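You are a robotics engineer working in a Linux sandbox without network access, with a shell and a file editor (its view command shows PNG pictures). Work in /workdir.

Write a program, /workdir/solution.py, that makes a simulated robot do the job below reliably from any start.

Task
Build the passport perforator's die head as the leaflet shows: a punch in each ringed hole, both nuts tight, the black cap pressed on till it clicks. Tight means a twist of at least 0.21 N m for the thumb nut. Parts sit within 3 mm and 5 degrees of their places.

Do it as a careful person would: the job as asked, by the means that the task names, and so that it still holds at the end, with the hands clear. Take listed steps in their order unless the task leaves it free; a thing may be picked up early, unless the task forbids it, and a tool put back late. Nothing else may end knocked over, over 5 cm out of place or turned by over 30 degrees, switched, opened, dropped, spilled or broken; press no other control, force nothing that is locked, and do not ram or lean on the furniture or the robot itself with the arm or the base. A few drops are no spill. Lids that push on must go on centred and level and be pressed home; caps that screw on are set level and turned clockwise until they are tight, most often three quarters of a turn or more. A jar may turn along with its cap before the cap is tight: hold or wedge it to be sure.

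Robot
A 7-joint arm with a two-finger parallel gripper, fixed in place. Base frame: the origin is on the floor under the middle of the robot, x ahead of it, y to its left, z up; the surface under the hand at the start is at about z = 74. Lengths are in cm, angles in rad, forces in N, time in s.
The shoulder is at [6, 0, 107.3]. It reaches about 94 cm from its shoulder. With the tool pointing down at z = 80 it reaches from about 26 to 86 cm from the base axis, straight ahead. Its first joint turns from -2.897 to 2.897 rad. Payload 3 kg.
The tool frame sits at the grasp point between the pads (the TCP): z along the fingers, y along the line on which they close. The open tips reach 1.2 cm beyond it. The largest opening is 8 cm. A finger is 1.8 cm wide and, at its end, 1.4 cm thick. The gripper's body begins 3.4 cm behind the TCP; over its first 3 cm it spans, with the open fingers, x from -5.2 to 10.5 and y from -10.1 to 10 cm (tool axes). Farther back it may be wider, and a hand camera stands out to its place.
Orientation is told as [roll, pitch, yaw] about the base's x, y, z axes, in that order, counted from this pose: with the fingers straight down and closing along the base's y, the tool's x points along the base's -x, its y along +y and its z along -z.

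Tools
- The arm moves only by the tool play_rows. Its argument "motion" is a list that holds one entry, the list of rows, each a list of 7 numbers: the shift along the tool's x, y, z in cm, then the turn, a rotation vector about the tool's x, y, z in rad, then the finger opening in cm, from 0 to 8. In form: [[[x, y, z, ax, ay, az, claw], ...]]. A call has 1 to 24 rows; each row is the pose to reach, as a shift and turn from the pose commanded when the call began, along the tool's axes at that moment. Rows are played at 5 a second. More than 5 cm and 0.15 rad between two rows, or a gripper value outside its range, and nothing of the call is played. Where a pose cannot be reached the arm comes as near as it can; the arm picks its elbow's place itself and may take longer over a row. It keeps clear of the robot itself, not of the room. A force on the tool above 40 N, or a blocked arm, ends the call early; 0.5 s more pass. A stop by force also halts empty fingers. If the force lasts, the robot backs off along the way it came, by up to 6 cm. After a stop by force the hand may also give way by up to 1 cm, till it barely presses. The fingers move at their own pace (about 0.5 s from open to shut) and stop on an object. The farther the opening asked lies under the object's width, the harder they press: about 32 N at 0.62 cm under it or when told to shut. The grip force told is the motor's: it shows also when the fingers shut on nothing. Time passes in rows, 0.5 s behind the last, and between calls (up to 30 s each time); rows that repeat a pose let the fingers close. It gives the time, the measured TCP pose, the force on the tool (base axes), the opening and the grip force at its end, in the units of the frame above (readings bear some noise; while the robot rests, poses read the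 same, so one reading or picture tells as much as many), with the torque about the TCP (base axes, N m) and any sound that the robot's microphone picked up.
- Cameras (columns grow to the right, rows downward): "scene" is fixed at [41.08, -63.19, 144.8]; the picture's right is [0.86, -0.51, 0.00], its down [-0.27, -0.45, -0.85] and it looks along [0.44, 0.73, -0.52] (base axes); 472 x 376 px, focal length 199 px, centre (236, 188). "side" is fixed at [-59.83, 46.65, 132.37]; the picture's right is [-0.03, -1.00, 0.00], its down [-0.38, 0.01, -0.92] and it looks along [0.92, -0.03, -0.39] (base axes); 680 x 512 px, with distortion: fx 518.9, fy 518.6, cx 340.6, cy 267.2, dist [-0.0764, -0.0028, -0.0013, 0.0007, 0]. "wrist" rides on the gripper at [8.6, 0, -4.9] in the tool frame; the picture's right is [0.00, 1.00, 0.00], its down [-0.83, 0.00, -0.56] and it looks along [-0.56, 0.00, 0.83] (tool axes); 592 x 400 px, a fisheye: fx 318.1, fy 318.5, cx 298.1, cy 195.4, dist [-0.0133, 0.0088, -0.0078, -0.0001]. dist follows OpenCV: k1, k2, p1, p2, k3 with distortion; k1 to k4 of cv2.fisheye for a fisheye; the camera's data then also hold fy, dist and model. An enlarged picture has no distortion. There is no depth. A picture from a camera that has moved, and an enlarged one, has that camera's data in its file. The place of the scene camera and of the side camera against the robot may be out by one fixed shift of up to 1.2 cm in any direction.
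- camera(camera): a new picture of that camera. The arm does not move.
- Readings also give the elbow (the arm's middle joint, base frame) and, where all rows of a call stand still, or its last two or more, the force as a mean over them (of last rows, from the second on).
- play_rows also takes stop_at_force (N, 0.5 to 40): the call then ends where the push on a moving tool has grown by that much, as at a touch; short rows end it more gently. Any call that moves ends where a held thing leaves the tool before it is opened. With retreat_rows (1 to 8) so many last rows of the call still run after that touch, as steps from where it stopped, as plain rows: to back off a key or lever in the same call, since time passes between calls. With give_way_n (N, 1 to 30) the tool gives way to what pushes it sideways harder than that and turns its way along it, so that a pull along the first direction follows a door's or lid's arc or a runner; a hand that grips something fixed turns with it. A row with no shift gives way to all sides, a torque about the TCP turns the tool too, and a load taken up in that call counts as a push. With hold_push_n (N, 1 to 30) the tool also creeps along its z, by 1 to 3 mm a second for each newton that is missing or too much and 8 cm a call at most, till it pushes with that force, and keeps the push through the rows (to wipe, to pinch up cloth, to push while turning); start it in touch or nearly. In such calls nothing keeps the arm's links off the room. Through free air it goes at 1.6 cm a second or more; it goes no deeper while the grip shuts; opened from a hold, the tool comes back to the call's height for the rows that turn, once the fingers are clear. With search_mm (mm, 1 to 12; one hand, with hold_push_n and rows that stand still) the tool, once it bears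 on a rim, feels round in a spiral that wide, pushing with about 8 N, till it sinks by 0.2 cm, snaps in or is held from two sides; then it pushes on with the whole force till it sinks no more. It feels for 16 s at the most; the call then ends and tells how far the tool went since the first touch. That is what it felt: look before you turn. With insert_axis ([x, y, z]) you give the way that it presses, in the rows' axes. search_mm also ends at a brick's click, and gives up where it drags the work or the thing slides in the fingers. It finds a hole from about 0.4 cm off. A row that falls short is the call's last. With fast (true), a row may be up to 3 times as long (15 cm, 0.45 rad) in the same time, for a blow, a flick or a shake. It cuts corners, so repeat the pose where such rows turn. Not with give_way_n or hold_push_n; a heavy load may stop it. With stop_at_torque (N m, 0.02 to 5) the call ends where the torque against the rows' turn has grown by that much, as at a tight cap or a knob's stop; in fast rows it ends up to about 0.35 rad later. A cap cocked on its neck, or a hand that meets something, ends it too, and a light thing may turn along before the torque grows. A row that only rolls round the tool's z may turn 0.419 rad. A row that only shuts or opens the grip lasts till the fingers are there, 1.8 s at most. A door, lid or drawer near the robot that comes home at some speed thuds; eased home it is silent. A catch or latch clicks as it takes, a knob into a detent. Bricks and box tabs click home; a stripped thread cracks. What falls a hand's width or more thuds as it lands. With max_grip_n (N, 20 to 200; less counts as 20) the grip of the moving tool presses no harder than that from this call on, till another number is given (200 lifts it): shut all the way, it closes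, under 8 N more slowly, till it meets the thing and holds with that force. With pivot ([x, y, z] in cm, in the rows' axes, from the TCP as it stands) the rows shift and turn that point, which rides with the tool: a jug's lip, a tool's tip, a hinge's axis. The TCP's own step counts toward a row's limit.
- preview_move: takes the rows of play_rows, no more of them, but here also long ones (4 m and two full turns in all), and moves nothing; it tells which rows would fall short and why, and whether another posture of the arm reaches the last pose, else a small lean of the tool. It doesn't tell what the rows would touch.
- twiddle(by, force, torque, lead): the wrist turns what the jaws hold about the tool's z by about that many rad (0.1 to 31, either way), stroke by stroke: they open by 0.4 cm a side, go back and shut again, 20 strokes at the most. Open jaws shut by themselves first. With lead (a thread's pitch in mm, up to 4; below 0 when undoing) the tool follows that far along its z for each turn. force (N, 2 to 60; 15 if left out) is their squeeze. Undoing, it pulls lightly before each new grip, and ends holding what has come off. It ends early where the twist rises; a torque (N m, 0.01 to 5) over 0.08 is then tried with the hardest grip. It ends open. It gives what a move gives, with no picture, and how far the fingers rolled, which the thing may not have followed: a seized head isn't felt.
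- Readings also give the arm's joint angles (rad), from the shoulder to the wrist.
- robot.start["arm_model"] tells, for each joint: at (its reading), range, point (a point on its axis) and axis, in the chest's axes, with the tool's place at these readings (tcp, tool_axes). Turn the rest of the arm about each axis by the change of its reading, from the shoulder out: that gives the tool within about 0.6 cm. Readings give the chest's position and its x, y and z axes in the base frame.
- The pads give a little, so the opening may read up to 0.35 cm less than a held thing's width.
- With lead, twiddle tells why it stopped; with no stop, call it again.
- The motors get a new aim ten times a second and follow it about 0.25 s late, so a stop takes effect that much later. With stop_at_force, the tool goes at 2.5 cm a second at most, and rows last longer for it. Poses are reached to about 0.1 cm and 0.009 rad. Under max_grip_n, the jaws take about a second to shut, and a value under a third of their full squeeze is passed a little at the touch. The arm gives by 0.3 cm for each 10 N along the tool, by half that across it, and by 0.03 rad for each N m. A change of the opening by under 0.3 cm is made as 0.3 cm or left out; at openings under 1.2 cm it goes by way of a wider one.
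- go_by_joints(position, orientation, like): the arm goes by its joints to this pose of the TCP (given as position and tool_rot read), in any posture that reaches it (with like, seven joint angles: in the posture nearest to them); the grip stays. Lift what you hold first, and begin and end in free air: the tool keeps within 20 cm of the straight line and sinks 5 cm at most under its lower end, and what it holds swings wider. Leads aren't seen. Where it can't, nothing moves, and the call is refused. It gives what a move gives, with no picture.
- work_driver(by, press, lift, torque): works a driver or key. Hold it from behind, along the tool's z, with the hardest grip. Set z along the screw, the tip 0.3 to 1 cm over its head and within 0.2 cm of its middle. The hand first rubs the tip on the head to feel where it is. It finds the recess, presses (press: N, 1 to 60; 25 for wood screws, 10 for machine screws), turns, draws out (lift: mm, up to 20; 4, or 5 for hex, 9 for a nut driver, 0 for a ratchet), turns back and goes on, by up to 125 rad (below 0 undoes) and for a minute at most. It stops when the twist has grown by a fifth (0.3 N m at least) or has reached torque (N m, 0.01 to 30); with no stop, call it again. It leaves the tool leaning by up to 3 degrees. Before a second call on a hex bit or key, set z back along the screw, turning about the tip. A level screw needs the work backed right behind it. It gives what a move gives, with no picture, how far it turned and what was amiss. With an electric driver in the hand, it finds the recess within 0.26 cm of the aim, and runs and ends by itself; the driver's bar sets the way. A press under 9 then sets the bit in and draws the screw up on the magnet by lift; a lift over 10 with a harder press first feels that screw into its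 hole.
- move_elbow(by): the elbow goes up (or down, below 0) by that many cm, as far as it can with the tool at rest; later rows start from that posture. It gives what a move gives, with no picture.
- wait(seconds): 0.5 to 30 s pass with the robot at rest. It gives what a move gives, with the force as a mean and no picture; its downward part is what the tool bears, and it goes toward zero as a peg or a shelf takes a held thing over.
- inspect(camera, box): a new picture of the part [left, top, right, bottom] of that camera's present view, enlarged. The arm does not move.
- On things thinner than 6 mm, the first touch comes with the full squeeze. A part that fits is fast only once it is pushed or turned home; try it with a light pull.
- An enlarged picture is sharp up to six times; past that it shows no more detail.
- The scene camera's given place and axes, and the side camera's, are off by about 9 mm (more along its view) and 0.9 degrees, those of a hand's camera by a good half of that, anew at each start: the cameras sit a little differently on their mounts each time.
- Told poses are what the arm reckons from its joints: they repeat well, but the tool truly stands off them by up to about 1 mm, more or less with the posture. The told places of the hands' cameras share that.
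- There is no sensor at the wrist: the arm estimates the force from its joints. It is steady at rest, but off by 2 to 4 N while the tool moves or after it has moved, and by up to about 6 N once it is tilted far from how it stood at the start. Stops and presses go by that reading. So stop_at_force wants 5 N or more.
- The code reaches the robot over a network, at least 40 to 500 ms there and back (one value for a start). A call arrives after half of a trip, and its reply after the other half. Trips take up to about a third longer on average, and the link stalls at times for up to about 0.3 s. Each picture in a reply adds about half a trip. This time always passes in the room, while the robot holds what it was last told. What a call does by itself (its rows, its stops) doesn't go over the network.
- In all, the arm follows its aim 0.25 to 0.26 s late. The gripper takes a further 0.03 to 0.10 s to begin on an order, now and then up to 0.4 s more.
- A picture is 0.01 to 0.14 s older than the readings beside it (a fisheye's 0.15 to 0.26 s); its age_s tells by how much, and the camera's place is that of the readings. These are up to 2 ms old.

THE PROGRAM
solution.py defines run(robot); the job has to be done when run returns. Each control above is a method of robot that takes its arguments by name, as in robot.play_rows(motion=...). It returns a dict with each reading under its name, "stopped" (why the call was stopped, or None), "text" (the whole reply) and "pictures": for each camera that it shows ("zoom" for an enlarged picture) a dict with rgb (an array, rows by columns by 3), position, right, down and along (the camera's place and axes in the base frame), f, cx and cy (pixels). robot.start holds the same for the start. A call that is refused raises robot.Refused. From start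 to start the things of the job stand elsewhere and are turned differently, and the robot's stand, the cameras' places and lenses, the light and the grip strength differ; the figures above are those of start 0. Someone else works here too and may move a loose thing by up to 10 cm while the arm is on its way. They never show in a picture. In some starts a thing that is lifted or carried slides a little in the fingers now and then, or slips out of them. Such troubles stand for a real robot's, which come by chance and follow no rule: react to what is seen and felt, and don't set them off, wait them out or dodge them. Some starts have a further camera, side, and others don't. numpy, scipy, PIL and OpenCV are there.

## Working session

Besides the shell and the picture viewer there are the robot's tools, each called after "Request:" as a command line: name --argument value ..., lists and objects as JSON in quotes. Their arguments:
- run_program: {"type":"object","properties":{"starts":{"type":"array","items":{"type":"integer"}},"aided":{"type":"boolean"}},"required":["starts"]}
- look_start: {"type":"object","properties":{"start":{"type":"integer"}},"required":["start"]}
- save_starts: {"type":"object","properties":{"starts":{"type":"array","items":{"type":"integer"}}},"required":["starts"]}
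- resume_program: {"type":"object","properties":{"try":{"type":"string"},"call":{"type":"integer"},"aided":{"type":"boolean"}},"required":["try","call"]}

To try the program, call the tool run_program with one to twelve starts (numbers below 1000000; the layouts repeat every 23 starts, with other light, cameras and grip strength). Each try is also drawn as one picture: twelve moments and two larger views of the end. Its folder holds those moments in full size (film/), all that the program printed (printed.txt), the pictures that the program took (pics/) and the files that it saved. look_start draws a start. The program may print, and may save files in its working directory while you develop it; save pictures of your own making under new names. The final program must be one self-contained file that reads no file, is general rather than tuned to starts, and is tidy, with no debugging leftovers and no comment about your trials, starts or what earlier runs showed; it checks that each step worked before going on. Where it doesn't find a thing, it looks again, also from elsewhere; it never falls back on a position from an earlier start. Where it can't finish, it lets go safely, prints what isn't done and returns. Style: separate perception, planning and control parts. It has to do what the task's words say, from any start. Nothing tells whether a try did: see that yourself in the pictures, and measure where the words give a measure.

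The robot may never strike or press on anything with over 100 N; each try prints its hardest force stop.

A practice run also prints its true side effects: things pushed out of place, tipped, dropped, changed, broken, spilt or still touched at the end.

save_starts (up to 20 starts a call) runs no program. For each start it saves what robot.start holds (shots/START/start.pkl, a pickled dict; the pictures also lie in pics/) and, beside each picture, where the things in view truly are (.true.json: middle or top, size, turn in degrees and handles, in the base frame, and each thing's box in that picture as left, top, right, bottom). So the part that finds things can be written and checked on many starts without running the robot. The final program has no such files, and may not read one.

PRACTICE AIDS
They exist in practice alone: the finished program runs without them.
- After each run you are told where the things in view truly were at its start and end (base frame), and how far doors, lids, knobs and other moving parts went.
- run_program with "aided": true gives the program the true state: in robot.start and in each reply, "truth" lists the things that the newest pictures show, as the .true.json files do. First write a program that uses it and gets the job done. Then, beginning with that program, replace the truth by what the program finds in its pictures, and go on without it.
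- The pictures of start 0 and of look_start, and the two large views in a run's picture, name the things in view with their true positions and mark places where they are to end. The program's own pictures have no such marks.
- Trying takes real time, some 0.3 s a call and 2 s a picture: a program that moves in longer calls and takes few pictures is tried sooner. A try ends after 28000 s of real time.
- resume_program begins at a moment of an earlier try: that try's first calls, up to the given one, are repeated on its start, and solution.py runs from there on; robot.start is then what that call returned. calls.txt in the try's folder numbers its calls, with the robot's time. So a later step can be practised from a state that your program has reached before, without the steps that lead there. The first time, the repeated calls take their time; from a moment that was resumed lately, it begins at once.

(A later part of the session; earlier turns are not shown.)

```bash
cd /workdir && cat src/45_scene.py
```

```text
def find_leaflet(spots, views):
    """The leaflet, from the spots of its print, which lie in one leaning plane; or None."""
    spots = spots[(spots[:, 2] > TABLE + 2) & (spots[:, 2] < TABLE + 27) & (np.hypot(*spots[:, :2].T) < 135)]
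    setback = (spots[:, 2] - TABLE) * np.tan(LEAFLET_LEAN)
    on_face, facing = np.zeros(len(spots), bool), 0.0
    for yaw in np.arange(0, 2 * np.pi, 0.01):
        depths = spots @ turn(yaw * UP)[:, 1] - setback
        close = abs(depths[:, None] - depths[::3]) < 0.5
        if close.size and close.sum(0).max() > on_face.sum():
            on_face, facing = close[:, close.sum(0).argmax()], yaw
    if on_face.sum() < 15:
        return None
    axes = turn(facing * UP)
    along, depths, _ = (spots[on_face] @ axes).T
    origin = axes @ (np.mean(np.percentile(along, (2, 98))), np.median(depths - setback[on_face]), TABLE)
    rough = Pose(origin, axes @ turn((-LEAFLET_LEAN, 0, 0)))
    return Thing(LEAFLET, Matcher(LEAFLET, views, axes=axes).fit(rough, (2.0, 0.3, 0, 0, 0, 0.015))[0])


RESTING_TILTS = {SPRING: [np.pi / 2], PUNCH: [np.pi / 2 - 0.12, np.pi], NUT: [np.pi / 2, np.pi], CAP: [np.pi / 2, np.pi]}
PROPPED = np.array([0.25, 0.25, 0.25, 0.16, 0.16, 0.1])
TUMBLED = np.array([0.9, 0.9, 0.9, 0.1, 0.1, 0.1])
LEAST_RATING = 0.27


def resting(shape, tilt, yaw):
    """The pose of a shape tipped over by the tilt, with its middle over the origin and its lowest point level with it."""
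    axes = turn(yaw * UP) @ turn((tilt, 0, 0))
    x, y, _ = axes[:, 2] * shape.height / 2
    return Pose((-x, -y, -(shape.cloud @ axes[2]).min()), axes)


def upright_postures(shape):
    """The ways a shape may stand about, each with the edges that then show from above."""
    heights = (0, 0.8, 1.4) if shape in PLATES else (0,)
    yaws = [0] if shape.round else np.arange(0, np.pi, np.pi / 45)
    return [(Pose.level(0, 0, z, yaw), shape.top) for yaw in yaws for z in heights]


def fallen_postures(shape):
    """The ways a shape may lie or stick in its floor, in groups of like ones, each with the edges that then show from above."""
    groups = [[resting(shape, tilt, yaw) for yaw in yaws] for tilt in RESTING_TILTS.get(shape, [])
              for yaws in (np.arange(24).reshape(8, 3) * np.pi / 12 if tilt < 2 else [[0]])]
    groups += [[Pose(-SHANK * UP)]] * (shape is PUNCH)
    return [[(pose, [shape.outline(pose.inverse()(100 * UP))]) for pose in group] for group in groups]


def tumbled(shape, views, low, high):
    """Rough poses of a plate that may lie anyhow: rolled round the line along which its colour shows from all sides."""
    spots = np.random.default_rng(0).uniform((*low, TABLE), (*high, TABLE + POST_TOP + 1), (1000, 500, 3))
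    maps = [np.dstack([shape.paint(view.rgb * view.mount.balance), np.ones(view.rgb.shape[:2])]).astype(np.float32)
            * view.uncovered()[..., None] for view in views]
    found, seen = sum(sample(image, view.pixels(spots)) for image, view in zip(maps, views)).transpose(2, 0, 1)
    suit = found / (seen + 1)
    body = spots[suit > max(0.3, 0.7 * suit.max())]
    if len(body) < 10:
        return []
    body = body[np.linalg.norm(body - np.median(body, axis=0), axis=1) < 12]
    along = np.linalg.eigh(np.cov(body.T))[1][:, -1]
    middle = body.mean(0) + along * np.percentile((body - body.mean(0)) @ along, (3, 97)).mean()
    across = unit(np.cross(UP, along))
    frame = Pose(middle, np.c_[along, across, np.cross(along, across)])
    return [frame @ Pose(R=turn((roll, 0, 0))) @ Pose((0, -np.sign(roll) * aside, -0.3))
            for roll in np.linspace(-1.65, 1.65, 12) for aside in (0, 2.5)]


def usual_doubt(shape, pose):
    """How a thing of this shape may be off a rough pose in which it rests."""
    if shape in PLATES:
        return np.array([0.4, 0.4, 0.5, 0.12, 0.12, 0.05])
    if not shape.round:
        return np.array([0.3, 0.3, 0, 0, 0, 0.03])
    flat = min(abs(pose.tilt - tilt) for tilt in [0, *RESTING_TILTS[shape]]) < 1e-3
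    return np.array([0.15, 0.15, 0, 0, 0, 0.1 * (abs(pose.R[2, 2]) < 0.98)]) if flat else PROPPED / 2


def fallen_fit(matcher, rough):
    """The pose near a rough one that the views bear out best, and its support; the part may lie propped up."""
    pose, support = matcher.fit(rough, usual_doubt(matcher.shape, rough))
    if support > 0.12:
        propped, gain = matcher.fit(pose, PROPPED if matcher.shape.round else 1.8 * usual_doubt(matcher.shape, rough))
        pose, support = (propped, gain - 0.06) if gain > support + 0.06 else (pose, support)
    return pose, support


def sunk(thing):
    """Whether a thing would have to reach into the table, with more than the shank of an upright punch."""
    allowed = SHANK + 0.3 if thing.shape is PUNCH and thing.pose.tilt < 0.05 else 0.3 if thing.shape.round else 0.6
    return thing.cloud()[:, 2].min() < TABLE - allowed


def overlap(thing, other):
    """Whether two things would have to share their space."""
    points = other.pose.inverse()(thing.pose(thing.shape.core))
    inside = np.any([solid.distance(points) == 0 for solid in other.shape.solids], axis=0)
    return inside.mean() > 0.25 or np.linalg.norm(thing.middle - other.middle) < 0.9


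class TableTop:
    """Where the table top is: what has its colour, and what that encloses."""

    def __init__(self, overview):
        like = (np.ptp(np.log((overview.colour + 8) / np.add(TABLE_COLOUR, 8)), axis=-1) < 0.16) & (overview.colour[..., 0] > 150)
        like = cv2.morphologyEx(like.astype(np.uint8), cv2.MORPH_OPEN, np.ones((21, 21), np.uint8))
        _, areas, sizes, _ = cv2.connectedComponentsWithStats(like)
        sizes = sizes[1:, cv2.CC_STAT_AREA]
        rows, columns = np.nonzero(np.isin(areas, 1 + np.flatnonzero(sizes > 0.08 * sizes.max())))
        hull = ConvexHull(overview.origin + np.c_[columns, rows] * overview.CELL)
        spread = np.vstack([hull.points[hull.vertices], hull.points[::47]])
        self.cloud = np.c_[spread, np.full(len(spread), TABLE)]
        self.outline, self.low, self.high = hull.equations, hull.min_bound - 4, hull.max_bound + 4

    def inset(self, points):
        """How far the outermost of the points is inside the table's edge."""
        return -(points[..., :2] @ self.outline[:, :2].T + self.outline[:, 2]).max()


class Scene:
    """The things on the table as last seen; the stack is the shoe and the parts seated on it."""

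    SEARCH_ORDER = (SHOE, BLOCK, HOLDER, BACKING_PLATE, DIE_PLATE, SPRING, CAP, REST, NUT, PUNCH)

    def __init__(self):
        self.things, self.seated, self.held, self.table = [], [], [], None

    def all(self, shape):
        return [thing for thing in self.things if thing.shape is shape]

    def loose(self, shape):
        return [thing for thing in self.all(shape) if thing not in self.seated]

    def others(self, *things):
        return [thing for thing in self.things if thing not in things]

    def lacking(self, shape):
        return shape.count - sum(thing.shape is shape for thing in self.things + self.held)

    def missing(self):
        return [shape for shape in self.SEARCH_ORDER if self.lacking(shape)]

    def parts_missing(self):
        return [shape for shape in self.missing() if shape not in (BLOCK, REST)]

    def forget(self, thing):
        self.things, self.seated = self.others(thing), [part for part in self.seated if part is not thing]

    def take(self, thing):
        self.forget(thing)
        self.held = [thing]

    def put(self, thing):
        self.things, self.held = self.things + [thing], []

    def survey(self, views, low, high):
        """Calibrates the camera on views of the whole table and finds the things in them."""
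        mount, self.things = views[0].mount, []
        spots = calibrate(mount, views)
        mount.balance = mount.balance * TABLE_COLOUR / Overview(views[::3], low, high).table_colour()
        self.table = TableTop(Overview(views, low, high))
        low, high = self.table.low, self.table.high
        self.find(views, Overview(views, low, high), (SHOE, BLOCK, SPRING, CAP))
        if self.things:
            adjust(mount, views, self.things, np.array([0.3, 0.3, 0.3, 0.005, 0.005, 0.005]))
        self.things += filter(None, [find_leaflet(spots, views)])
        self.find(views, Overview(views, low, high, self.all(LEAFLET)), self.missing())
        self.find_anyhow(views, low, high)

    def accept(self, shape, rated):
        """Adds things of a shape that is missing, in the best of the rated poses that are possible."""
        for pose, rating in sorted(rated, key=lambda pair: -pair[1]):
            thing = Thing(shape, pose)
            if rating > LEAST_RATING and self.lacking(shape) and not sunk(thing) and not any(overlap(thing, t) for t in self.things):
                self.things = self.things + [thing]

    def find(self, views, overview, shapes):
        """Adds the missing things of these shapes that stand upright on the table."""
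        for shape in shapes:
            self.accept(shape, self.standing(shape, views, overview))

    def find_anyhow(self, views, low, high):
        """Adds the missing things, however they stand or lie."""
        overview = self.missing() and Overview(views, low, high, self.all(LEAFLET))
        for shape in self.missing() if self.all(SHOE) else ():
            fallen = self.fallen(shape, views, low, high) if shape in self.parts_missing() else []
            self.accept(shape, self.standing(shape, views, overview) + fallen)

    def standing(self, shape, views, overview):
        """Rated poses of a shape upright on the table."""
        matcher = Matcher(shape, views, self.things)
        roughs = overview.candidates(shape, upright_postures(shape), self.lacking(shape) + 4, self.things, self.table)
        fits = [matcher.fit(rough, usual_doubt(shape, rough)) for rough in roughs]
        return [(pose, support * ramp(matcher.paint(pose), -0.25, 0.6)) for pose, support in fits]

    def fallen(self, shape, views, low, high):
        """Rated poses of a part however it lies, from what the known things leave unaccounted for."""
        rests = [view.without(self.things, self.table) for view in views]
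        matcher, novel = Matcher(shape, views, self.things), Matcher(shape, rests, self.things)
        roughs = [pose for overview in [Overview(rests, low, high), *(self.perches(rests) if shape.round else ())]
                  for postures in [upright_postures(shape), *fallen_postures(shape)]
                  for pose in overview.candidates(shape, postures, self.lacking(shape) + 2, self.things, self.table)]
        roughs = sorted(((novel.paint(pose), pose) for pose in roughs + self.niches(shape)), key=lambda pair: -pair[0])
        fits = [fallen_fit(matcher, pose) for paint, pose in roughs[:6 + 6 * self.lacking(shape)] if paint > 0.1]
        if shape in PLATES and all(support < 0.55 for _, support in fits):
            fits += [matcher.fit(rough, TUMBLED) for rough in tumbled(shape, rests, low, high)]
        return [(pose, support * 1.5 * ramp(novel.paint(pose), 0.15, 0.6)) for pose, support in fits]

    def perches(self, views):
        """Overviews of the faces in sight on which a part may have landed."""
        tops = [thing for thing in self.things if not thing.shape.round and thing.shape is not LEAFLET and self.in_sight(thing, views, 0.2)]
        floors = [(thing, thing.pose(UP * thing.shape.solids[0].high[2])[2]) for thing in tops]
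        floors += [(thing, floor + 1.0) for thing, floor in floors if thing.shape is HOLDER and thing in self.seated]
        return [Overview(views, thing.cloud().min(0)[:2] - 4, thing.cloud().max(0)[:2] + 4, floor=floor) for thing, floor in floors]

    def niches(self, shape):
        """The poses of a part that has fallen onto a post or into a hole of the stack."""
        return [seat.pose(base) for seat in NICHES for base in self.stack() if seat.shape is shape and base.shape is seat.base]

    def revise(self, views, centre, radius):
        """Checks the things round a place against new views, and looks there for those that are missing."""
        middle = np.clip(centre[:2], self.table.low, self.table.high)
        low, high = np.maximum(middle - radius - 14, self.table.low), np.minimum(middle + radius + 14, self.table.high)
        if np.linalg.norm((self.stack()[0].pose.p - centre)[:2]) < radius + 5 and not self.track_stack(views):
            self.find_stack(views, low, high)
        self.check_top(views)
        for thing in self.near(centre, radius):
            if self.in_sight(thing, views) and not self.track(thing, views, usual_doubt(thing.shape, thing.pose) / 2):
                self.forget(thing)
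        self.find_anyhow(views, low, high)

    def find_stack(self, views, low, high):
        """Looks for a stack that was moved, by its uppermost plate."""
        top = [thing for thing in self.stack() if not thing.shape.round][-1]
        others = self.others(*self.stack())
        overview = Overview(views, low, high, self.all(LEAFLET), top.pose.p[2])
        below = top.pose.inverse() @ self.stack()[0].pose
        roughs = [Pose((*pose.p[:2], top.pose.p[2]), pose.R) @ Pose.level(0, 0, 0, yaw) @ below for yaw in (0, np.pi)
                  for pose in overview.candidates(top.shape, upright_postures(top.shape), 4, others, self.table)]
        matcher = Matcher(Group(self.stack()), views, others)
        for pose, rating in sorted((matcher.fit(rough, usual_doubt(SHOE, rough)) for rough in roughs), key=lambda fit: fit[1]):
            if rating > LEAST_RATING:
                self.move_stack(self.stack()[0], pose)

    def near(self, centre, radius):
        """The things round a place that stand by themselves."""
        return [thing for thing in self.others(*self.stack()) if thing.shape is not LEAFLET
                and np.linalg.norm((thing.middle - centre)[:2]) < radius + thing.shape.radius / 2]

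    def in_sight(self, thing, views, share=0.55):
        return any(s.share > share for s in Matcher(thing.shape, views, self.others(thing)).sightings(thing.pose))

    def still_there(self, thing, views):
        """Whether the views show a thing near its place, which is left as it is."""
        return Matcher(thing.shape, views, self.others(thing)).fit(thing.pose, usual_doubt(thing.shape, thing.pose) / 2)[1] > 0.15

    def locate(self, thing, views, doubt):
        """Where the views show a thing; None if they don't show it near its place."""
        pose, rating = Matcher(thing.shape, views, self.others(thing)).fit(thing.pose, doubt)
        return pose if rating > LEAST_RATING else None

    def track(self, thing, views, doubt):
        """Sets a thing to where the views show it; False if they don't."""
        pose = self.locate(thing, views, doubt)
        thing.pose = pose or thing.pose
        return pose is not None

    def stack(self):
        return self.all(SHOE) + self.seated

    def top(self):
        """The uppermost parts of the stack."""
        return [part for part in self.seated if part.shape is self.seated[-1].shape]

    def occupant(self, seat):
        """The part in a seat, or None; one that has fallen into it counts as seated from now on."""
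        part = next((thing for thing in self.things if any(seat.holds(thing, base) for base in self.stack())), None)
        if part and part not in self.seated:
            self.seated.append(part)
        return part

    def check_top(self, views):
        """Forgets those of the stack's uppermost parts that the views show to be gone; False if there are any."""
        def gone(part):
            if part.shape is not PUNCH:
                return self.in_sight(part, views, 0.25) and not self.still_there(part, views)
            _, empty = Matcher(EMPTY_HOLE, views, self.others(part)).fit(part.pose.raised(SHANK), (0.04, 0.04, 0, 0, 0, 0))
            _, filled = Matcher(PUNCH, views, self.others(part)).fit(part.pose, (0.04, 0.04, 0.03, 0, 0, 0))
            return empty > filled + 0.14

        lost = list(filter(gone, self.top()))
        for part in lost:
            self.forget(part)
        return not lost

    def move_stack(self, base, pose):
        """Sets one part of the stack to a pose and takes the rest along."""
        shift = pose @ base.pose.inverse()
        for thing in self.stack():
            thing.pose = (shift @ thing.pose).squared()

    def track_stack(self, views, base=None):
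        """Sets the stack to where the views show it, and then more closely by one of its parts."""
        shoe = self.stack()[0]
        level = Pose.level(*shoe.pose.p[:2], TABLE, shoe.pose.yaw)
        matcher = Matcher(Group(self.stack()), views, self.others(*self.stack()))
        pose, rating = matcher.fit(level, (0.2, 0.2, 0.07, 0.002, 0.002, 0.015))
        if rating < LEAST_RATING:
            return False
        self.move_stack(shoe, pose)
        if base:
            matcher = Matcher(base.shape, views, self.others(base))
            self.move_stack(base, matcher.refine(base.pose, (0.04, 0.04, 0.03, 0.001, 0.001, 0.003), (0.08, 0.04)))
        return True
```

```bash
cd /workdir && cat src/70_job.py | head -290
```

```text
class Handler:
    """Looks round, travels, picks parts up and sets them down."""

    SURVEY_HEIGHT = TABLE + 30.5
    SURVEY_RINGS = ((42, 0.0, 0.25), (58, -1.5, 0.35), (68, -3.0, 0.45))
    SURVEY_STEP = 0.37

    def __init__(self, robot):
        self.arm = Arm(robot)
        self.eye = Eye(robot, self.arm)
        self.kinematics = Kinematics(robot.start)
        self.scene = Scene()
        self.middle_bearing = self.kinematics.bearing(self.arm.aim.p)
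        self.failed_grasps, self.suspects, self.sweeps = [], [], 0

    def planner(self, *but):
        return Planner(self.kinematics, self.scene.others(*but), self.arm.aim)

    def go(self, pose, claw=None):
        """Travels to a pose, clear of all things, and keeps the elbow up."""
        claw = self.arm.claw if claw is None else claw
        for _ in range(3):
            path = self.planner().route(pose, max(claw, self.arm.gap), self.arm.load)
            if path is None:
                raise Mishap("there is no free way")
            arrived = self.arm.play(path + [pose], claw)
            if self.arm.stopped:
                raise Mishap(f"the arm was stopped on its way ({self.arm.stopped})", self.arm.pose.p)
            self.lift_elbow(0.45 if arrived else 0.1)
            if arrived:
                return
        raise Mishap("the arm doesn't get there")

    def lift_elbow(self, slack):
        """Brings the arm back to its elbow-up posture, from high enough for the hand's dip on the way."""
        here = self.arm.aim
        joints = self.kinematics.solve(here)
        if joints is None or abs(joints - self.arm.joints).max() < slack:
            return
        lift = self.planner().headroom(self.arm.joints, joints, self.arm.gap, self.arm.load)
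        if lift == 0:
            self.arm.swing(here, joints)
        elif lift and self.kinematics.solve(here.raised(lift)) is not None:
            self.arm.move(here.raised(lift))
            self.arm.swing(here.raised(lift), joints)
            self.arm.move(here)

    def lookout(self, pose, points, shifts):
        """The pose, shifted as little as needed for the camera to see the points past the load."""
        planner, load = self.planner(), self.arm.load

        def cost(tool):
            room = planner.room(tool, self.arm.gap, load, 1.0)
            shown = Outlook(tool, self.arm.gap, self.eye.mount, load).shows(points).mean()
            return planner.strain(tool) + 0.05 * tool.distance(pose) - 3 * shown - 5 * room

        return min((pose.shifted(shift) for shift in shifts), key=cost)

    def ring_views(self, ring, bearings):
        """Views from high up along an arc round the shoulder, from the nearer end on."""
        radius, spin, pitch = ring
        here = self.kinematics.bearing(self.arm.aim.p)
        views = []
        for bearing in sorted((b for b in bearings if abs(b) < 2.5), reverse=here > np.mean(bearings)):
            pose = self.kinematics.from_polar(radius, bearing, self.SURVEY_HEIGHT, spin, pitch)
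            if self.arm.swing(pose, self.kinematics.solve(pose)):
                views.append(self.eye.view())
        return views

    def stagger(self):
        """The share of a step by which a sweep is shifted, so that each looks from other places."""
        self.sweeps += 1
        return 0.38 * (self.sweeps - 1) % 1

    def survey(self):
        """Finds with a first sweep which way the things on the table lie, then each of them."""
        swept = self.middle_bearing + self.SURVEY_STEP * (np.arange(-2, 3) + self.stagger())
        views = self.ring_views(self.SURVEY_RINGS[0], swept)
        spots = [spot for spot in calibrate(self.eye.mount, views) if abs(spot[2] - TABLE - 12) < 16 and 35 < np.hypot(*spot[:2]) < 100]
        if len(spots) > 10:
            self.middle_bearing = np.percentile([self.kinematics.bearing(spot) for spot in spots], (5, 95)).mean()
        bearings = self.middle_bearing + self.SURVEY_STEP * np.arange(-2.5, 3)
        further = [b for b in bearings if abs(swept - b).min() > 0.6 * self.SURVEY_STEP]
        views += self.ring_views(self.SURVEY_RINGS[0], further) if further else []
        for ring in self.SURVEY_RINGS[1:]:
            views += self.ring_views(ring, bearings)
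        corners = np.array([self.kinematics.from_polar(radius, self.middle_bearing + bearing, 0, 0).p[:2]
                            for radius in (24, 100) for bearing in np.linspace(-1.3, 1.3, 9)])
        self.scene.survey(views, corners.min(0), corners.max(0))

    def look_round(self, centre, radius=16.0):
        """Looks at a place from several sides and brings the scene up to date there."""
        centre = np.array([*centre[:2], TABLE + 1])
        views = []
        for pose in self.planner().viewpoints(centre, 1.7 * radius, 8.0):
            if self.arm.load:
                pose = self.lookout(pose, centre + circle(radius / 2, 0)[0], circle(12, 0, count=8)[0].tolist() + [0 * UP])
            self.go(pose, None if self.arm.load else 8.0)
            views.append(self.eye.view())
        if views:
            self.scene.revise(views, centre, radius)

    def search_table(self):
        """Looks over the whole table for what is missing, each time from other places."""
        bearings = self.middle_bearing + self.SURVEY_STEP * (np.arange(-3, 3) + self.stagger())
        self.go(self.kinematics.from_polar(50, self.kinematics.bearing(self.arm.aim.p), self.SURVEY_HEIGHT, -1.0, 0.3), 8.0)
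        views = [view for ring in self.SURVEY_RINGS for view in self.ring_views(ring, bearings)]
        self.scene.revise(views, self.kinematics.from_polar(45, self.middle_bearing, TABLE, 0).p, 55)

    def check_place(self, target):
        """Makes sure by a view from here that the target, and the things round it, are still in their places."""
        views = [self.eye.view()]
        neighbours = [thing for thing in self.scene.near(target.middle, 14)
                      if thing not in (target, *self.suspects) and self.scene.in_sight(thing, views)]
        gone = [thing for thing in neighbours if not self.scene.still_there(thing, views)]
        self.suspects += gone
        if target.shape.round and target.pose.tilt > 0.05:
            views.append(self.eye.close_up(target.middle, 3.5))
        if gone or not self.scene.track(target, views, usual_doubt(target.shape, target.pose) / 2):
            raise Mishap(f"things have moved round the {target.shape.name}", target.middle)

    def pick(self, thing, use_cost, rough=False):
        """Takes a thing up; False if there is no way to grasp it."""
        seen_from = None
        for _ in range(4):
            grasp, _ = self.planner(thing).grasp(thing, use_cost, self.failed_grasps, rough)
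            if grasp is None:
                return False
            hover = grasp.tool.raised(Planner.HOVER)
            if seen_from and seen_from.distance(hover) < 2.5 and seen_from.angle(hover) < 0.6:
                break
            self.failed_grasps.append(grasp.tool)
            self.go(hover, grasp.width + FINGER_ROOM)
            self.failed_grasps.pop()
            self.check_place(thing)
            seen_from = hover
        self.failed_grasps.append(grasp.tool)
        self.take(thing, grasp)
        self.failed_grasps.pop()
        self.arm.move(hover)
        return True

    def take(self, thing, grasp):
        """Comes down round a thing from just above, and shuts the fingers on it."""
        hover = grasp.tool.raised(Planner.HOVER)
        self.arm.move(hover, grasp.width + FINGER_ROOM)
        if not self.arm.descend(grasp.tool.raised(-0.05 * (grasp.width == PLATE_WIDTH)), 0.5):
            raise Mishap(f"the fingers didn't get down round the {thing.shape.name}", thing.middle)
        self.arm.set_fingers(0.0)
        if not grasp.fits(self.arm.gap):
            raise Mishap(f"the fingers didn't shut on the {thing.shape.name}", thing.middle)
        self.arm.load = Load(thing, self.arm.pose.inverse() @ thing.pose, min(grasp.width, self.arm.gap + 0.4))
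        self.scene.take(thing)

    def drag_free(self, plate):
        """Drags a plate away from what it leans on or lies against, if there is a way, and looks where it is then."""
        way = self.planner(plate).dragging(plate, self.scene.table)
        if way is None:
            raise Mishap(f"the {plate.shape.name} can't be grasped", plate.middle)
        tool, shift = way
        self.go(tool.raised(Planner.HOVER), 0.0)
        self.arm.feel(tool.raised(-1.0), 0.25)
        self.arm.wipe(shift, 14)
        self.arm.move(self.arm.aim.raised(Planner.HOVER))
        self.look_round(plate.middle + shift)

    def track_load(self, views):
        """Finds from views how the load sits in the fingers; False if it doesn't show there."""
        load, tool = self.arm.load, self.arm.pose
        square = squeezed(load.grip, load.thing.shape)
        guesses = [(square, (0.12, 0.03, 0.12, 0.01, 0.04, 0.01)), (load.grip, (0.12, 0.05, 0.12, 0.03, 0.04, 0.01)),
                   (square, (0.4, 0.04, 0.4, 0.03, 0.2, 0.03))]
        if load.thing.shape is NUT:
            guesses.append((square @ Pose(2 * UP, turn((np.pi, 0, 0))), guesses[0][1]))
        views = [view.but(carried=[]) for view in views]
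        matcher = Matcher(load.thing.shape, views, self.scene.things, tool.R, tool.R @ (0.4 * UP - square.p))
        pose, rating = matcher.best([matcher.fit(tool @ grip, doubt)[0] for grip, doubt in guesses])
        if rating > LEAST_RATING:
            load.grip = tool.inverse() @ pose
        return rating > LEAST_RATING

    def release(self, rise):
        """Lets go of the load where it is and draws the hand up."""
        load, self.arm.load = self.arm.load, None
        load.thing.pose = self.arm.pose @ load.grip
        self.scene.put(load.thing)
        self.arm.set_fingers(load.width + FINGER_ROOM)
        self.arm.move(self.arm.aim.raised(rise))

    def free_spots(self, thing, near):
        return list(itertools.islice(self.planner(thing).free_spots(thing.shape, self.scene.table, near), 0, 40, 8))

    def stowing_cost(self, thing):
        """A function that rates a load of this thing by how upright it can be set down."""
        planner, spots = self.planner(thing), self.free_spots(thing, thing.middle)[:1]
        return lambda load: next((3 * tilt for tilt, *_ in planner.stowings(load, spots)), np.inf)

    def set_aside(self, use_cost=None):
        """Puts the load on a free spot of the table, if it can be so that a grasp for its use is then possible."""
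        load, planner = self.arm.load, self.planner()
        self.track_load([self.eye.view()])
        ways = list(itertools.islice(planner.stowings(load, self.free_spots(load.thing, self.arm.pose.p)), 12))
        if not ways:
            raise Mishap(f"there is no free spot for the {load.thing.shape.name}")
        handy = (way for way in ways if use_cost and planner.grasp(Thing(load.thing.shape, way[2]), use_cost)[0])
        _, placing, rest = next(handy, ways[0])
        tool = (placing.goal @ load.grip.inverse()).raised(placing.drop)
        self.go(tool.raised(Planner.HOVER))
        self.arm.descend(tool, 0.3)
        self.release(Planner.HOVER)
        load.thing.pose = rest

    def let_go(self):
        """Sets the load on a free spot or, failing that, on whatever is under it."""
        try:
            self.set_aside()
        except Mishap:
            if self.arm.load and not self.arm.lost_load():
                height = hand_height(self.arm.pose, self.arm.gap, self.arm.load)
                self.arm.descend(self.arm.aim.raised(0.1 - height))
                self.release(Planner.HOVER)

    def get_clear(self):
        """Lets go of what isn't a load, and lifts the hand out from between the things."""
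        if self.arm.lost_load():
            self.arm.load, self.scene.held = None, []
        if not self.arm.load and self.arm.claw == 0:
            self.arm.set_fingers(min(8.0, self.arm.gap + FINGER_ROOM))
        low = hand_height(self.arm.pose, self.arm.gap, self.arm.load)
        self.arm.play(straight(self.arm.aim, self.arm.aim.raised(np.clip(POST_TOP + 1.5 - low, 0.5, 10))))

    def recover(self, place):
        """Gets the hand clear after a mishap, and looks ever more widely for what has changed."""
        place = self.arm.pose.p if self.arm.lost_load() else place
        self.get_clear()
        if not self.scene.stack():
            return
        if place is not None:
            self.look_round(place)
        if self.scene.parts_missing() and not self.arm.load:
            self.look_round(self.scene.stack()[0].pose.p, 12.0)
        if self.scene.parts_missing() and not self.arm.load:
            self.search_table()


class Job:
    """Builds the die head step by step."""

    PITCH = 0.125
    NUT_GRIP = 30
    TRIES = 8

    def __init__(self, robot):
        self.hand = Handler(robot)
        self.arm, self.eye, self.scene = self.hand.arm, self.hand.eye, self.hand.scene
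        self.refused = robot.Refused

    def steps(self):
        """The leaflet's steps in their order: what is done, and how."""
        seats = [(f"seat a {seat.shape.name}", partial(self.fill, seat)) for seat in SEATS]
        nuts = [(f"{verb} a thumb nut", partial(action, seat))
                for verb, action in (("run down", self.run_down), ("tighten", self.tighten))
                for seat in SEATS if seat.shape is NUT]
        return [("find the parts", self.find_parts), *seats[:-1], *nuts, seats[-1], ("press the cap home", self.press_cap)]

    def run(self):
        steps = self.steps()
        try:
            while steps:
                self.persist(steps[0][1])
                steps.pop(0)
        except Exception as trouble:
            left = ", ".join(f"{name} ({count}x)" for name, count in Counter(name for name, _ in steps).items())
            print(f"Stopped: {trouble}. Not done: {left}.")
        else:
            print("The die head is built.")
        self.stand_clear()

    def persist(self, step):
        """Tries a step till it works, with a recovery after each mishap."""
        trouble = None
        for _ in range(self.TRIES):
            try:
                if trouble:
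                    self.hand.recover(trouble.place)
                return step()
            except Mishap as mishap:
                trouble = mishap
        raise trouble
```

```bash
cd /workdir && sed -n '291,520p' src/70_job.py; cat src/60_arm.py
```

```text
    def stand_clear(self):
        """Puts down what the hand still holds and lifts it away."""
        try:
            self.hand.get_clear()
            if self.arm.load:
                self.hand.let_go()
            self.arm.move(self.arm.aim.raised(np.clip(TABLE + 22 - self.arm.aim.p[2], 0, 12)))
        except (Mishap, self.refused) as trouble:
            print(f"The hand isn't clear: {trouble}.")

    def find_parts(self):
        self.hand.survey()
        if not self.scene.all(SHOE) or len(self.scene.parts_missing()) > 3:
            raise Mishap("the parts aren't in sight")

    def base(self, shape):
        return next(thing for thing in self.scene.stack() if thing.shape is shape)

    def placing(self, seat, planner, load, turns=36):
        return planner.placing(load, alike(seat.pose(self.base(seat.base)), seat.shape, turns), seat.entry, seat.drop)

    def seat_cost(self, seat, planner):
        """A function that rates a load for the seat."""
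        return lambda load: self.placing(seat, planner, load, 12)[1]

    def fetch(self, seat):
        """Takes up a part for the seat, first one that has landed on the stack; False if room had to be made for it first."""
        parts = sorted(self.scene.loose(seat.shape), key=lambda part: -self.hand.kinematics.polar(part.pose)[0])
        if not parts:
            raise Mishap(f"no loose {seat.shape.name} is in sight")
        strays = [part for part in parts if part.middle[2] > TABLE + 2.5]
        if self.pick_any(strays, seat):
            return True
        if any(map(self.make_room, strays)):
            return False
        if self.pick_any([part for part in parts if part not in strays], seat):
            return True
        if seat.shape.round:
            raise Mishap(f"the {seat.shape.name} can't be grasped", parts[0].middle)
        self.hand.drag_free(parts[0])
        return False

    def make_room(self, stray):
        """Takes out the seated punch that is nearest to a stray part and sets it aside; False if there is none to take."""
        def gap(punch):
            return np.linalg.norm(stray.cloud() - punch.pose(UP * PUNCH.height), axis=1).min()

        for punch in sorted((part for part in self.scene.top() if part.shape is PUNCH), key=gap):
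            if gap(punch) < 3.0 and self.hand.pick(punch, self.hand.stowing_cost(punch)):
                self.hand.set_aside()
                return True
        return False

    def pick_any(self, parts, seat):
        """Takes up one of the parts with a grasp that suits the seat, or else with one that lets it be set down more handily."""
        return (any(self.hand.pick(part, self.seat_cost(seat, self.hand.planner(part))) for part in parts)
                or any(self.hand.pick(part, self.hand.stowing_cost(part), rough=True) for part in parts))

    def fill(self, last):
        """Sees to it that a seat, and each seat before it, has its part; gives that of the last."""
        seats = SEATS[:SEATS.index(last) + 1]
        for _ in range(16):
            parts = {seat: self.scene.occupant(seat) for seat in SEATS if seat in seats or seat.shape is last.shape}
            empty = [seat for seat in seats if parts[seat] is None]
            if not empty:
                return parts[last]
            if self.arm.load and self.arm.load.thing.shape is not empty[0].shape:
                self.hand.set_aside()
            if self.arm.load or self.fetch(empty[0]):
                self.deliver(empty[0])
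        raise Mishap(f"no grasp of the {last.shape.name} suits its seat")

    def deliver(self, seat):
        """Puts the load on the seat or, if it can't go there as it is held, sets it down for a better grasp."""
        part, placing = self.arm.load.thing, self.arm.load.misses < 2 and self.sight(seat)
        if placing:
            self.insert(seat, placing)
            self.confirm(seat, part)
        else:
            self.hand.set_aside(self.seat_cost(seat, self.hand.planner()))

    def sight(self, seat):
        """Brings the load over the seat and measures both; gives the placing, or None if the grasp doesn't suit."""
        load, base = self.arm.load, self.base(seat.base)
        for _ in range(3):
            placing, _ = self.placing(seat, self.hand.planner(), load)
            if placing is None:
                return None
            hover = (placing.goal @ load.grip.inverse()).raised(seat.entry + 1.6)
            self.hand.go(hover if seat.shape.round else self.plate_lookout(hover))
            on_base = base.pose.inverse() @ placing.goal
            views = [self.eye.view()]
            if seat.shape.round:
                views.append(self.eye.close_up(seat.pose(base).p + (seat.entry + 1.6) * UP, 3.2))
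            if not self.hand.track_load(views):
                load.misses += 1
                raise Mishap(f"the {seat.shape.name} doesn't show in the fingers")
            if not self.scene.track_stack(views, base):
                raise Mishap("the stack isn't in its place", base.middle)
            if not self.scene.check_top(views):
                self.hand.set_aside()
                raise Mishap("a part has left its seat", base.middle)
            placing, _ = self.hand.planner().placing(load, [base.pose @ on_base], seat.entry, seat.drop)
            if placing and (placing.goal @ load.grip.inverse()).angle(hover) < 0.15:
                return placing
        return None

    def plate_lookout(self, hover):
        """A pose near the hover from which the plate hides neither the posts nor the parts it is to lie on."""
        shoe = self.base(SHOE).pose
        posts = [shoe(circle(0.7, z, x)[0]) for x in POSTS for z in (POST_TOP - 1, POST_TOP)]
        below = [part.middle + circle(0.7, 1.0)[0] for part in self.scene.top()]
        shifts = [side * reach * shoe.R[:, 1] for side in (-1, 1) for reach in (4.5, 6, 7.5, 9, 10.5)]
        return self.hand.lookout(hover, np.vstack(posts + below), shifts)

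    def insert(self, seat, placing):
        """Lowers the load into the seat and lets go."""
        tool = placing.goal @ self.arm.load.grip.inverse()
        self.arm.move(tool.raised(seat.entry + 1.6))
        self.arm.line_up(tool.raised(seat.entry + 0.3))
        for reach in (0.18, 0.18, 0.35, 0):
            self.arm.feel(Pose((*self.arm.aim.p[:2], tool.p[2] + max(placing.drop, 0.05)), self.arm.aim.R), 0.25)
            if self.arm.pose.p[2] - tool.p[2] - placing.drop < 0.3:
                return self.hand.release(max(4.0, seat.entry - placing.drop))
            if reach:
                self.arm.wiggle(reach)
        self.arm.load.misses += 1
        raise Mishap(f"the {seat.shape.name} doesn't go home")

    def confirm(self, seat, part):
        """Checks by a view that the part has come to rest in its seat."""
        base = self.base(seat.base)
        part.pose = min(alike(seat.pose(base), part.shape), key=part.pose.angle)
        self.scene.seated.append(part)
        views = [self.eye.view()]
        self.scene.track_stack(views)
        pose = self.scene.locate(part, views, (0.04, 0.04, 0.3, 0.01, 0.01, 0.005))
        if pose is None or pose.distance(part.pose) > 0.35:
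            self.scene.seated.remove(part)
            raise Mishap(f"the {part.shape.name} isn't in its seat", base.middle)
        if not self.scene.check_top(views):
            raise Mishap("a part has left its seat", base.middle)

    def over_nut(self, nut, spin, rise=0.0):
        return Pose(nut.pose.p + (1.55 + rise) * UP, hand_axes(self.hand.kinematics.bearing(nut.pose.p) - spin))

    def gauge(self, nut):
        """Looks at a nut from above it; tells how far it has yet to go down."""
        self.hand.go(self.over_nut(nut, self.hand.kinematics.spin(self.arm.aim), 4.0), 3.8)
        views = [self.eye.view(), self.eye.close_up(nut.middle, 3.0)]
        plate = self.base(BACKING_PLATE)
        if not self.scene.track_stack(views) or not self.scene.track(nut, views, (0.02, 0.02, 0.25, 0, 0, 0)):
            raise Mishap("the thumb nut doesn't show on its post", nut.middle)
        return plate.pose.inverse()(nut.pose.p)[2] - 0.6

    def strokes(self, nut, angle):
        """Turns a nut clockwise by the angle, stroke by stroke, following it down."""
        kinematics = self.hand.kinematics
        offset = self.arm.joints[6] - kinematics.spin(self.arm.pose)
        low, high = kinematics.low[6] - offset + 0.25, kinematics.high[6] - offset - 0.25
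        count = int(angle / (high - low)) + 1
        stroke = angle / count
        low = np.clip(kinematics.spin(self.arm.aim), low, high - stroke)
        self.hand.go(self.over_nut(nut, low, 3.0), 3.8)
        if not self.arm.descend(self.over_nut(nut, low)):
            raise Mishap("the fingers didn't get down round the thumb nut")
        spins = np.linspace(low, low + stroke, int(stroke / 0.4) + 2)
        for number in range(count):
            if number:
                self.arm.play([self.over_nut(nut, spin) for spin in spins[::-1]], 3.8)
            sink = (spins - low) * self.PITCH / (2 * np.pi)
            path = [self.over_nut(nut, spin, -depth) for spin, depth in zip(spins, sink)]
            if not self.arm.play(path, 0.0, max_grip_n=self.NUT_GRIP):
                raise Mishap(f"turning the thumb nut was stopped ({self.arm.stopped})")
            nut.pose = nut.pose.raised(-sink[-1])
        self.arm.set_fingers(3.8)

    def run_down(self, seat):
        """Screws a nut down to just over the plate, so that neither nut tips the plate."""
        nut = self.fill(seat)
        for _ in range(3):
            height = self.gauge(nut)
            if height < 0.22:
                return
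            self.strokes(nut, (height - 0.08) / self.PITCH * 2 * np.pi)
        raise Mishap("the thumb nut doesn't run down")

    def tighten(self, seat):
        """Turns a nut till the twist has risen, then once more with the full grip."""
        nut = self.fill(seat)
        self.gauge(nut)
        if not self.arm.descend(self.over_nut(nut, self.hand.kinematics.spin(self.arm.aim))):
            raise Mishap("the fingers didn't get down round the thumb nut")
        for _ in range(2):
            self.arm.twiddle(by=12.0, lead=10 * self.PITCH, torque=0.26)
            if self.arm.stopped:
                break
        self.gauge(nut)
        self.strokes(nut, 2.0)
        if self.gauge(nut) > 0.25:
            raise Mishap("the thumb nut isn't down on the plate")

    def press_cap(self):
        """Presses on the cap with the shut fingers, ever harder till it clicks."""
        cap = self.fill(SEATS[-1])
        spin = self.hand.kinematics.spin(self.arm.aim)
        top = Pose(cap.pose.p + (CAP.height + 1.2) * UP, hand_axes(self.hand.kinematics.bearing(cap.pose.p) - spin))
        self.hand.go(top.raised(2.5), 0.0)
        self.arm.sounds.clear()
        for force in (20, 28, 36):
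            self.arm.move(top.raised(0.5))
            self.arm.feel(top.raised(-1.6), 0.1, force)
            if self.arm.sounds:
                break
        self.arm.move(top.raised(4.0))
        if not self.arm.sounds:
            raise Mishap("the cap doesn't click")


def run(robot):
    Job(robot).run()
# =====================================================================================
# Control
# =====================================================================================


class Mishap(Exception):
    """A step didn't work; it may be tried again after a look round the place, if one is given."""

    def __init__(self, reason, place=None):
        super().__init__(reason)
        self.place = place


class Arm:
    """Moves the hand through poses given in the base frame."""

    ROWS_PER_CALL = 24

    def __init__(self, robot):
        self.robot, self.claw, self.sounds, self.load = robot, 8.0, [], None
        self.read(robot.start)
        self.aim = self.pose

    def read(self, reply):
        self.pose = Pose(reply["position"], Rotation.from_euler("xyz", reply["tool_rot"]).as_matrix() @ FINGERS_DOWN)
        self.gap, self.joints, self.stopped = reply["finger_gap"], reply["joint angles"], reply.get("stopped")
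        self.short = "out of reach" in reply.get("text", "")
        self.sounds += [line for line in reply.get("text", "").splitlines() if line.startswith("heard")]

    def lost_load(self):
        return self.load is not None and (self.gap < self.load.width / 2 or "left the tool" in (self.stopped or ""))

    def play(self, path, claw=None, **options):
        """Goes through the poses; False if the arm was stopped or fell short."""
        self.claw = self.claw if claw is None else claw
        for first in range(0, len(path), self.ROWS_PER_CALL):
            poses = path[first:first + self.ROWS_PER_CALL]
            steps = [self.aim.inverse() @ pose for pose in poses]
            rows = [np.r_[step.p, turn_vector(step.R), self.claw].tolist() for step in steps]
            self.read(self.robot.play_rows(motion=[rows], **options))
            if self.stopped or self.short:
                self.aim = self.pose
                if self.lost_load():
                    raise Mishap(f"the {self.load.thing.shape.name} slipped out of the fingers")
                return False
            self.aim = poses[-1]
        self.aim = self.aim.toward(self.pose, 0.5)
        return True

    def swing(self, pose, joints):
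        """Goes by the joints to a pose in free air, in the given posture; False if there is no way."""
        angles = Rotation.from_matrix(pose.R @ FINGERS_DOWN).as_euler("xyz")
        try:
            self.read(self.robot.go_by_joints(position=pose.p.tolist(), orientation=angles.tolist(), like=joints.tolist()))
        except self.robot.Refused:
            return False
        self.aim = self.pose
        if self.stopped:
            raise Mishap(f"the arm was stopped ({self.stopped})")
        return True

    def move(self, pose, claw=None):
        """Goes straight to a pose in free air and comes to rest there."""
        if not self.play(straight(self.aim, pose) + [pose], claw):
            raise Mishap(f"the arm was stopped ({self.stopped or 'out of reach'})")

    def feel(self, pose, step=0.4, force=7.0):
        """Goes straight toward a pose, slowly at last, till it is there or touches something; tells how far short it is."""
        near = pose.toward(self.aim, min(1, 0.45 / (pose.distance(self.aim) + 1e-6)))
        self.play(straight(self.aim, near, step) + straight(near, pose, min(step, 0.12)), stop_at_force=force)
        return self.pose.distance(pose)

    def descend(self, pose, step=0.4):
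        """Feels down to a pose; False if something is in the way. As the force reading wavers, a touch has to come twice."""
        if self.feel(pose, step) < 0.3:
            return True
        self.move(self.aim.raised(0.4))
        return self.feel(pose, step) < 0.3

    def line_up(self, pose):
        """Comes down the last bit to a pose, as exactly as the joints allow."""
        self.move(pose.raised(0.5))
        for height in (0.25, 0.1, 0.0):
            if height < 0.25 and np.linalg.norm((self.pose.p - pose.p)[:2]) < 0.04 and self.pose.angle(pose) < 0.007:
                break
            self.move(pose.raised(height))

    def wiggle(self, reach):
        """Circles ever wider under a light push, to slip off a rim."""
        start = self.aim
        path = [start.nudged(np.array([reach * s * np.cos(16 * s), reach * s * np.sin(16 * s), -0.15, 0, 0, 0.01 * np.sin(25 * s)]))
                for s in np.linspace(0.05, 1, 20)]
        self.play(path + [start.raised(-0.15)], stop_at_force=25)

    def wipe(self, shift, push):
        """Presses on what is under the fingers and goes along by the shift."""
        self.play([self.aim] * 3 + straight(self.aim, self.aim.shifted(shift), 0.25), hold_push_n=push)
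        self.aim = self.pose

    def set_fingers(self, claw):
        self.play([self.aim], claw)

    def twiddle(self, **options):
        self.read(self.robot.twiddle(**options))
        self.aim, self.claw = self.pose, self.gap


class Eye:
    """Takes views with the wrist camera."""

    def __init__(self, robot, arm):
        self.robot, self.arm = robot, arm
        self.mount = Mount(arm.pose, robot.camera(camera="wrist")["pictures"]["wrist"])

    def situation(self):
        return self.arm.pose, self.arm.gap, self.mount, self.arm.load

    def view(self):
        return View(self.robot.camera(camera="wrist")["pictures"]["wrist"], *self.situation())

    def close_up(self, centre, radius):
        """An enlarged view of a place."""
        lens = self.mount.lens
        local = (self.arm.pose @ self.mount.pose).inverse()(centre)
        half = np.clip(radius / np.linalg.norm(local) * lens.focal[0], 50, 190)
        middle = np.clip(lens.pixels(local), half, lens.size - half)
        box = [int(side) for side in (*(middle - half), *(middle + half))]
        picture = self.robot.inspect(camera="wrist", box=box)["pictures"]["zoom"]
        return View(picture, *self.situation())
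```

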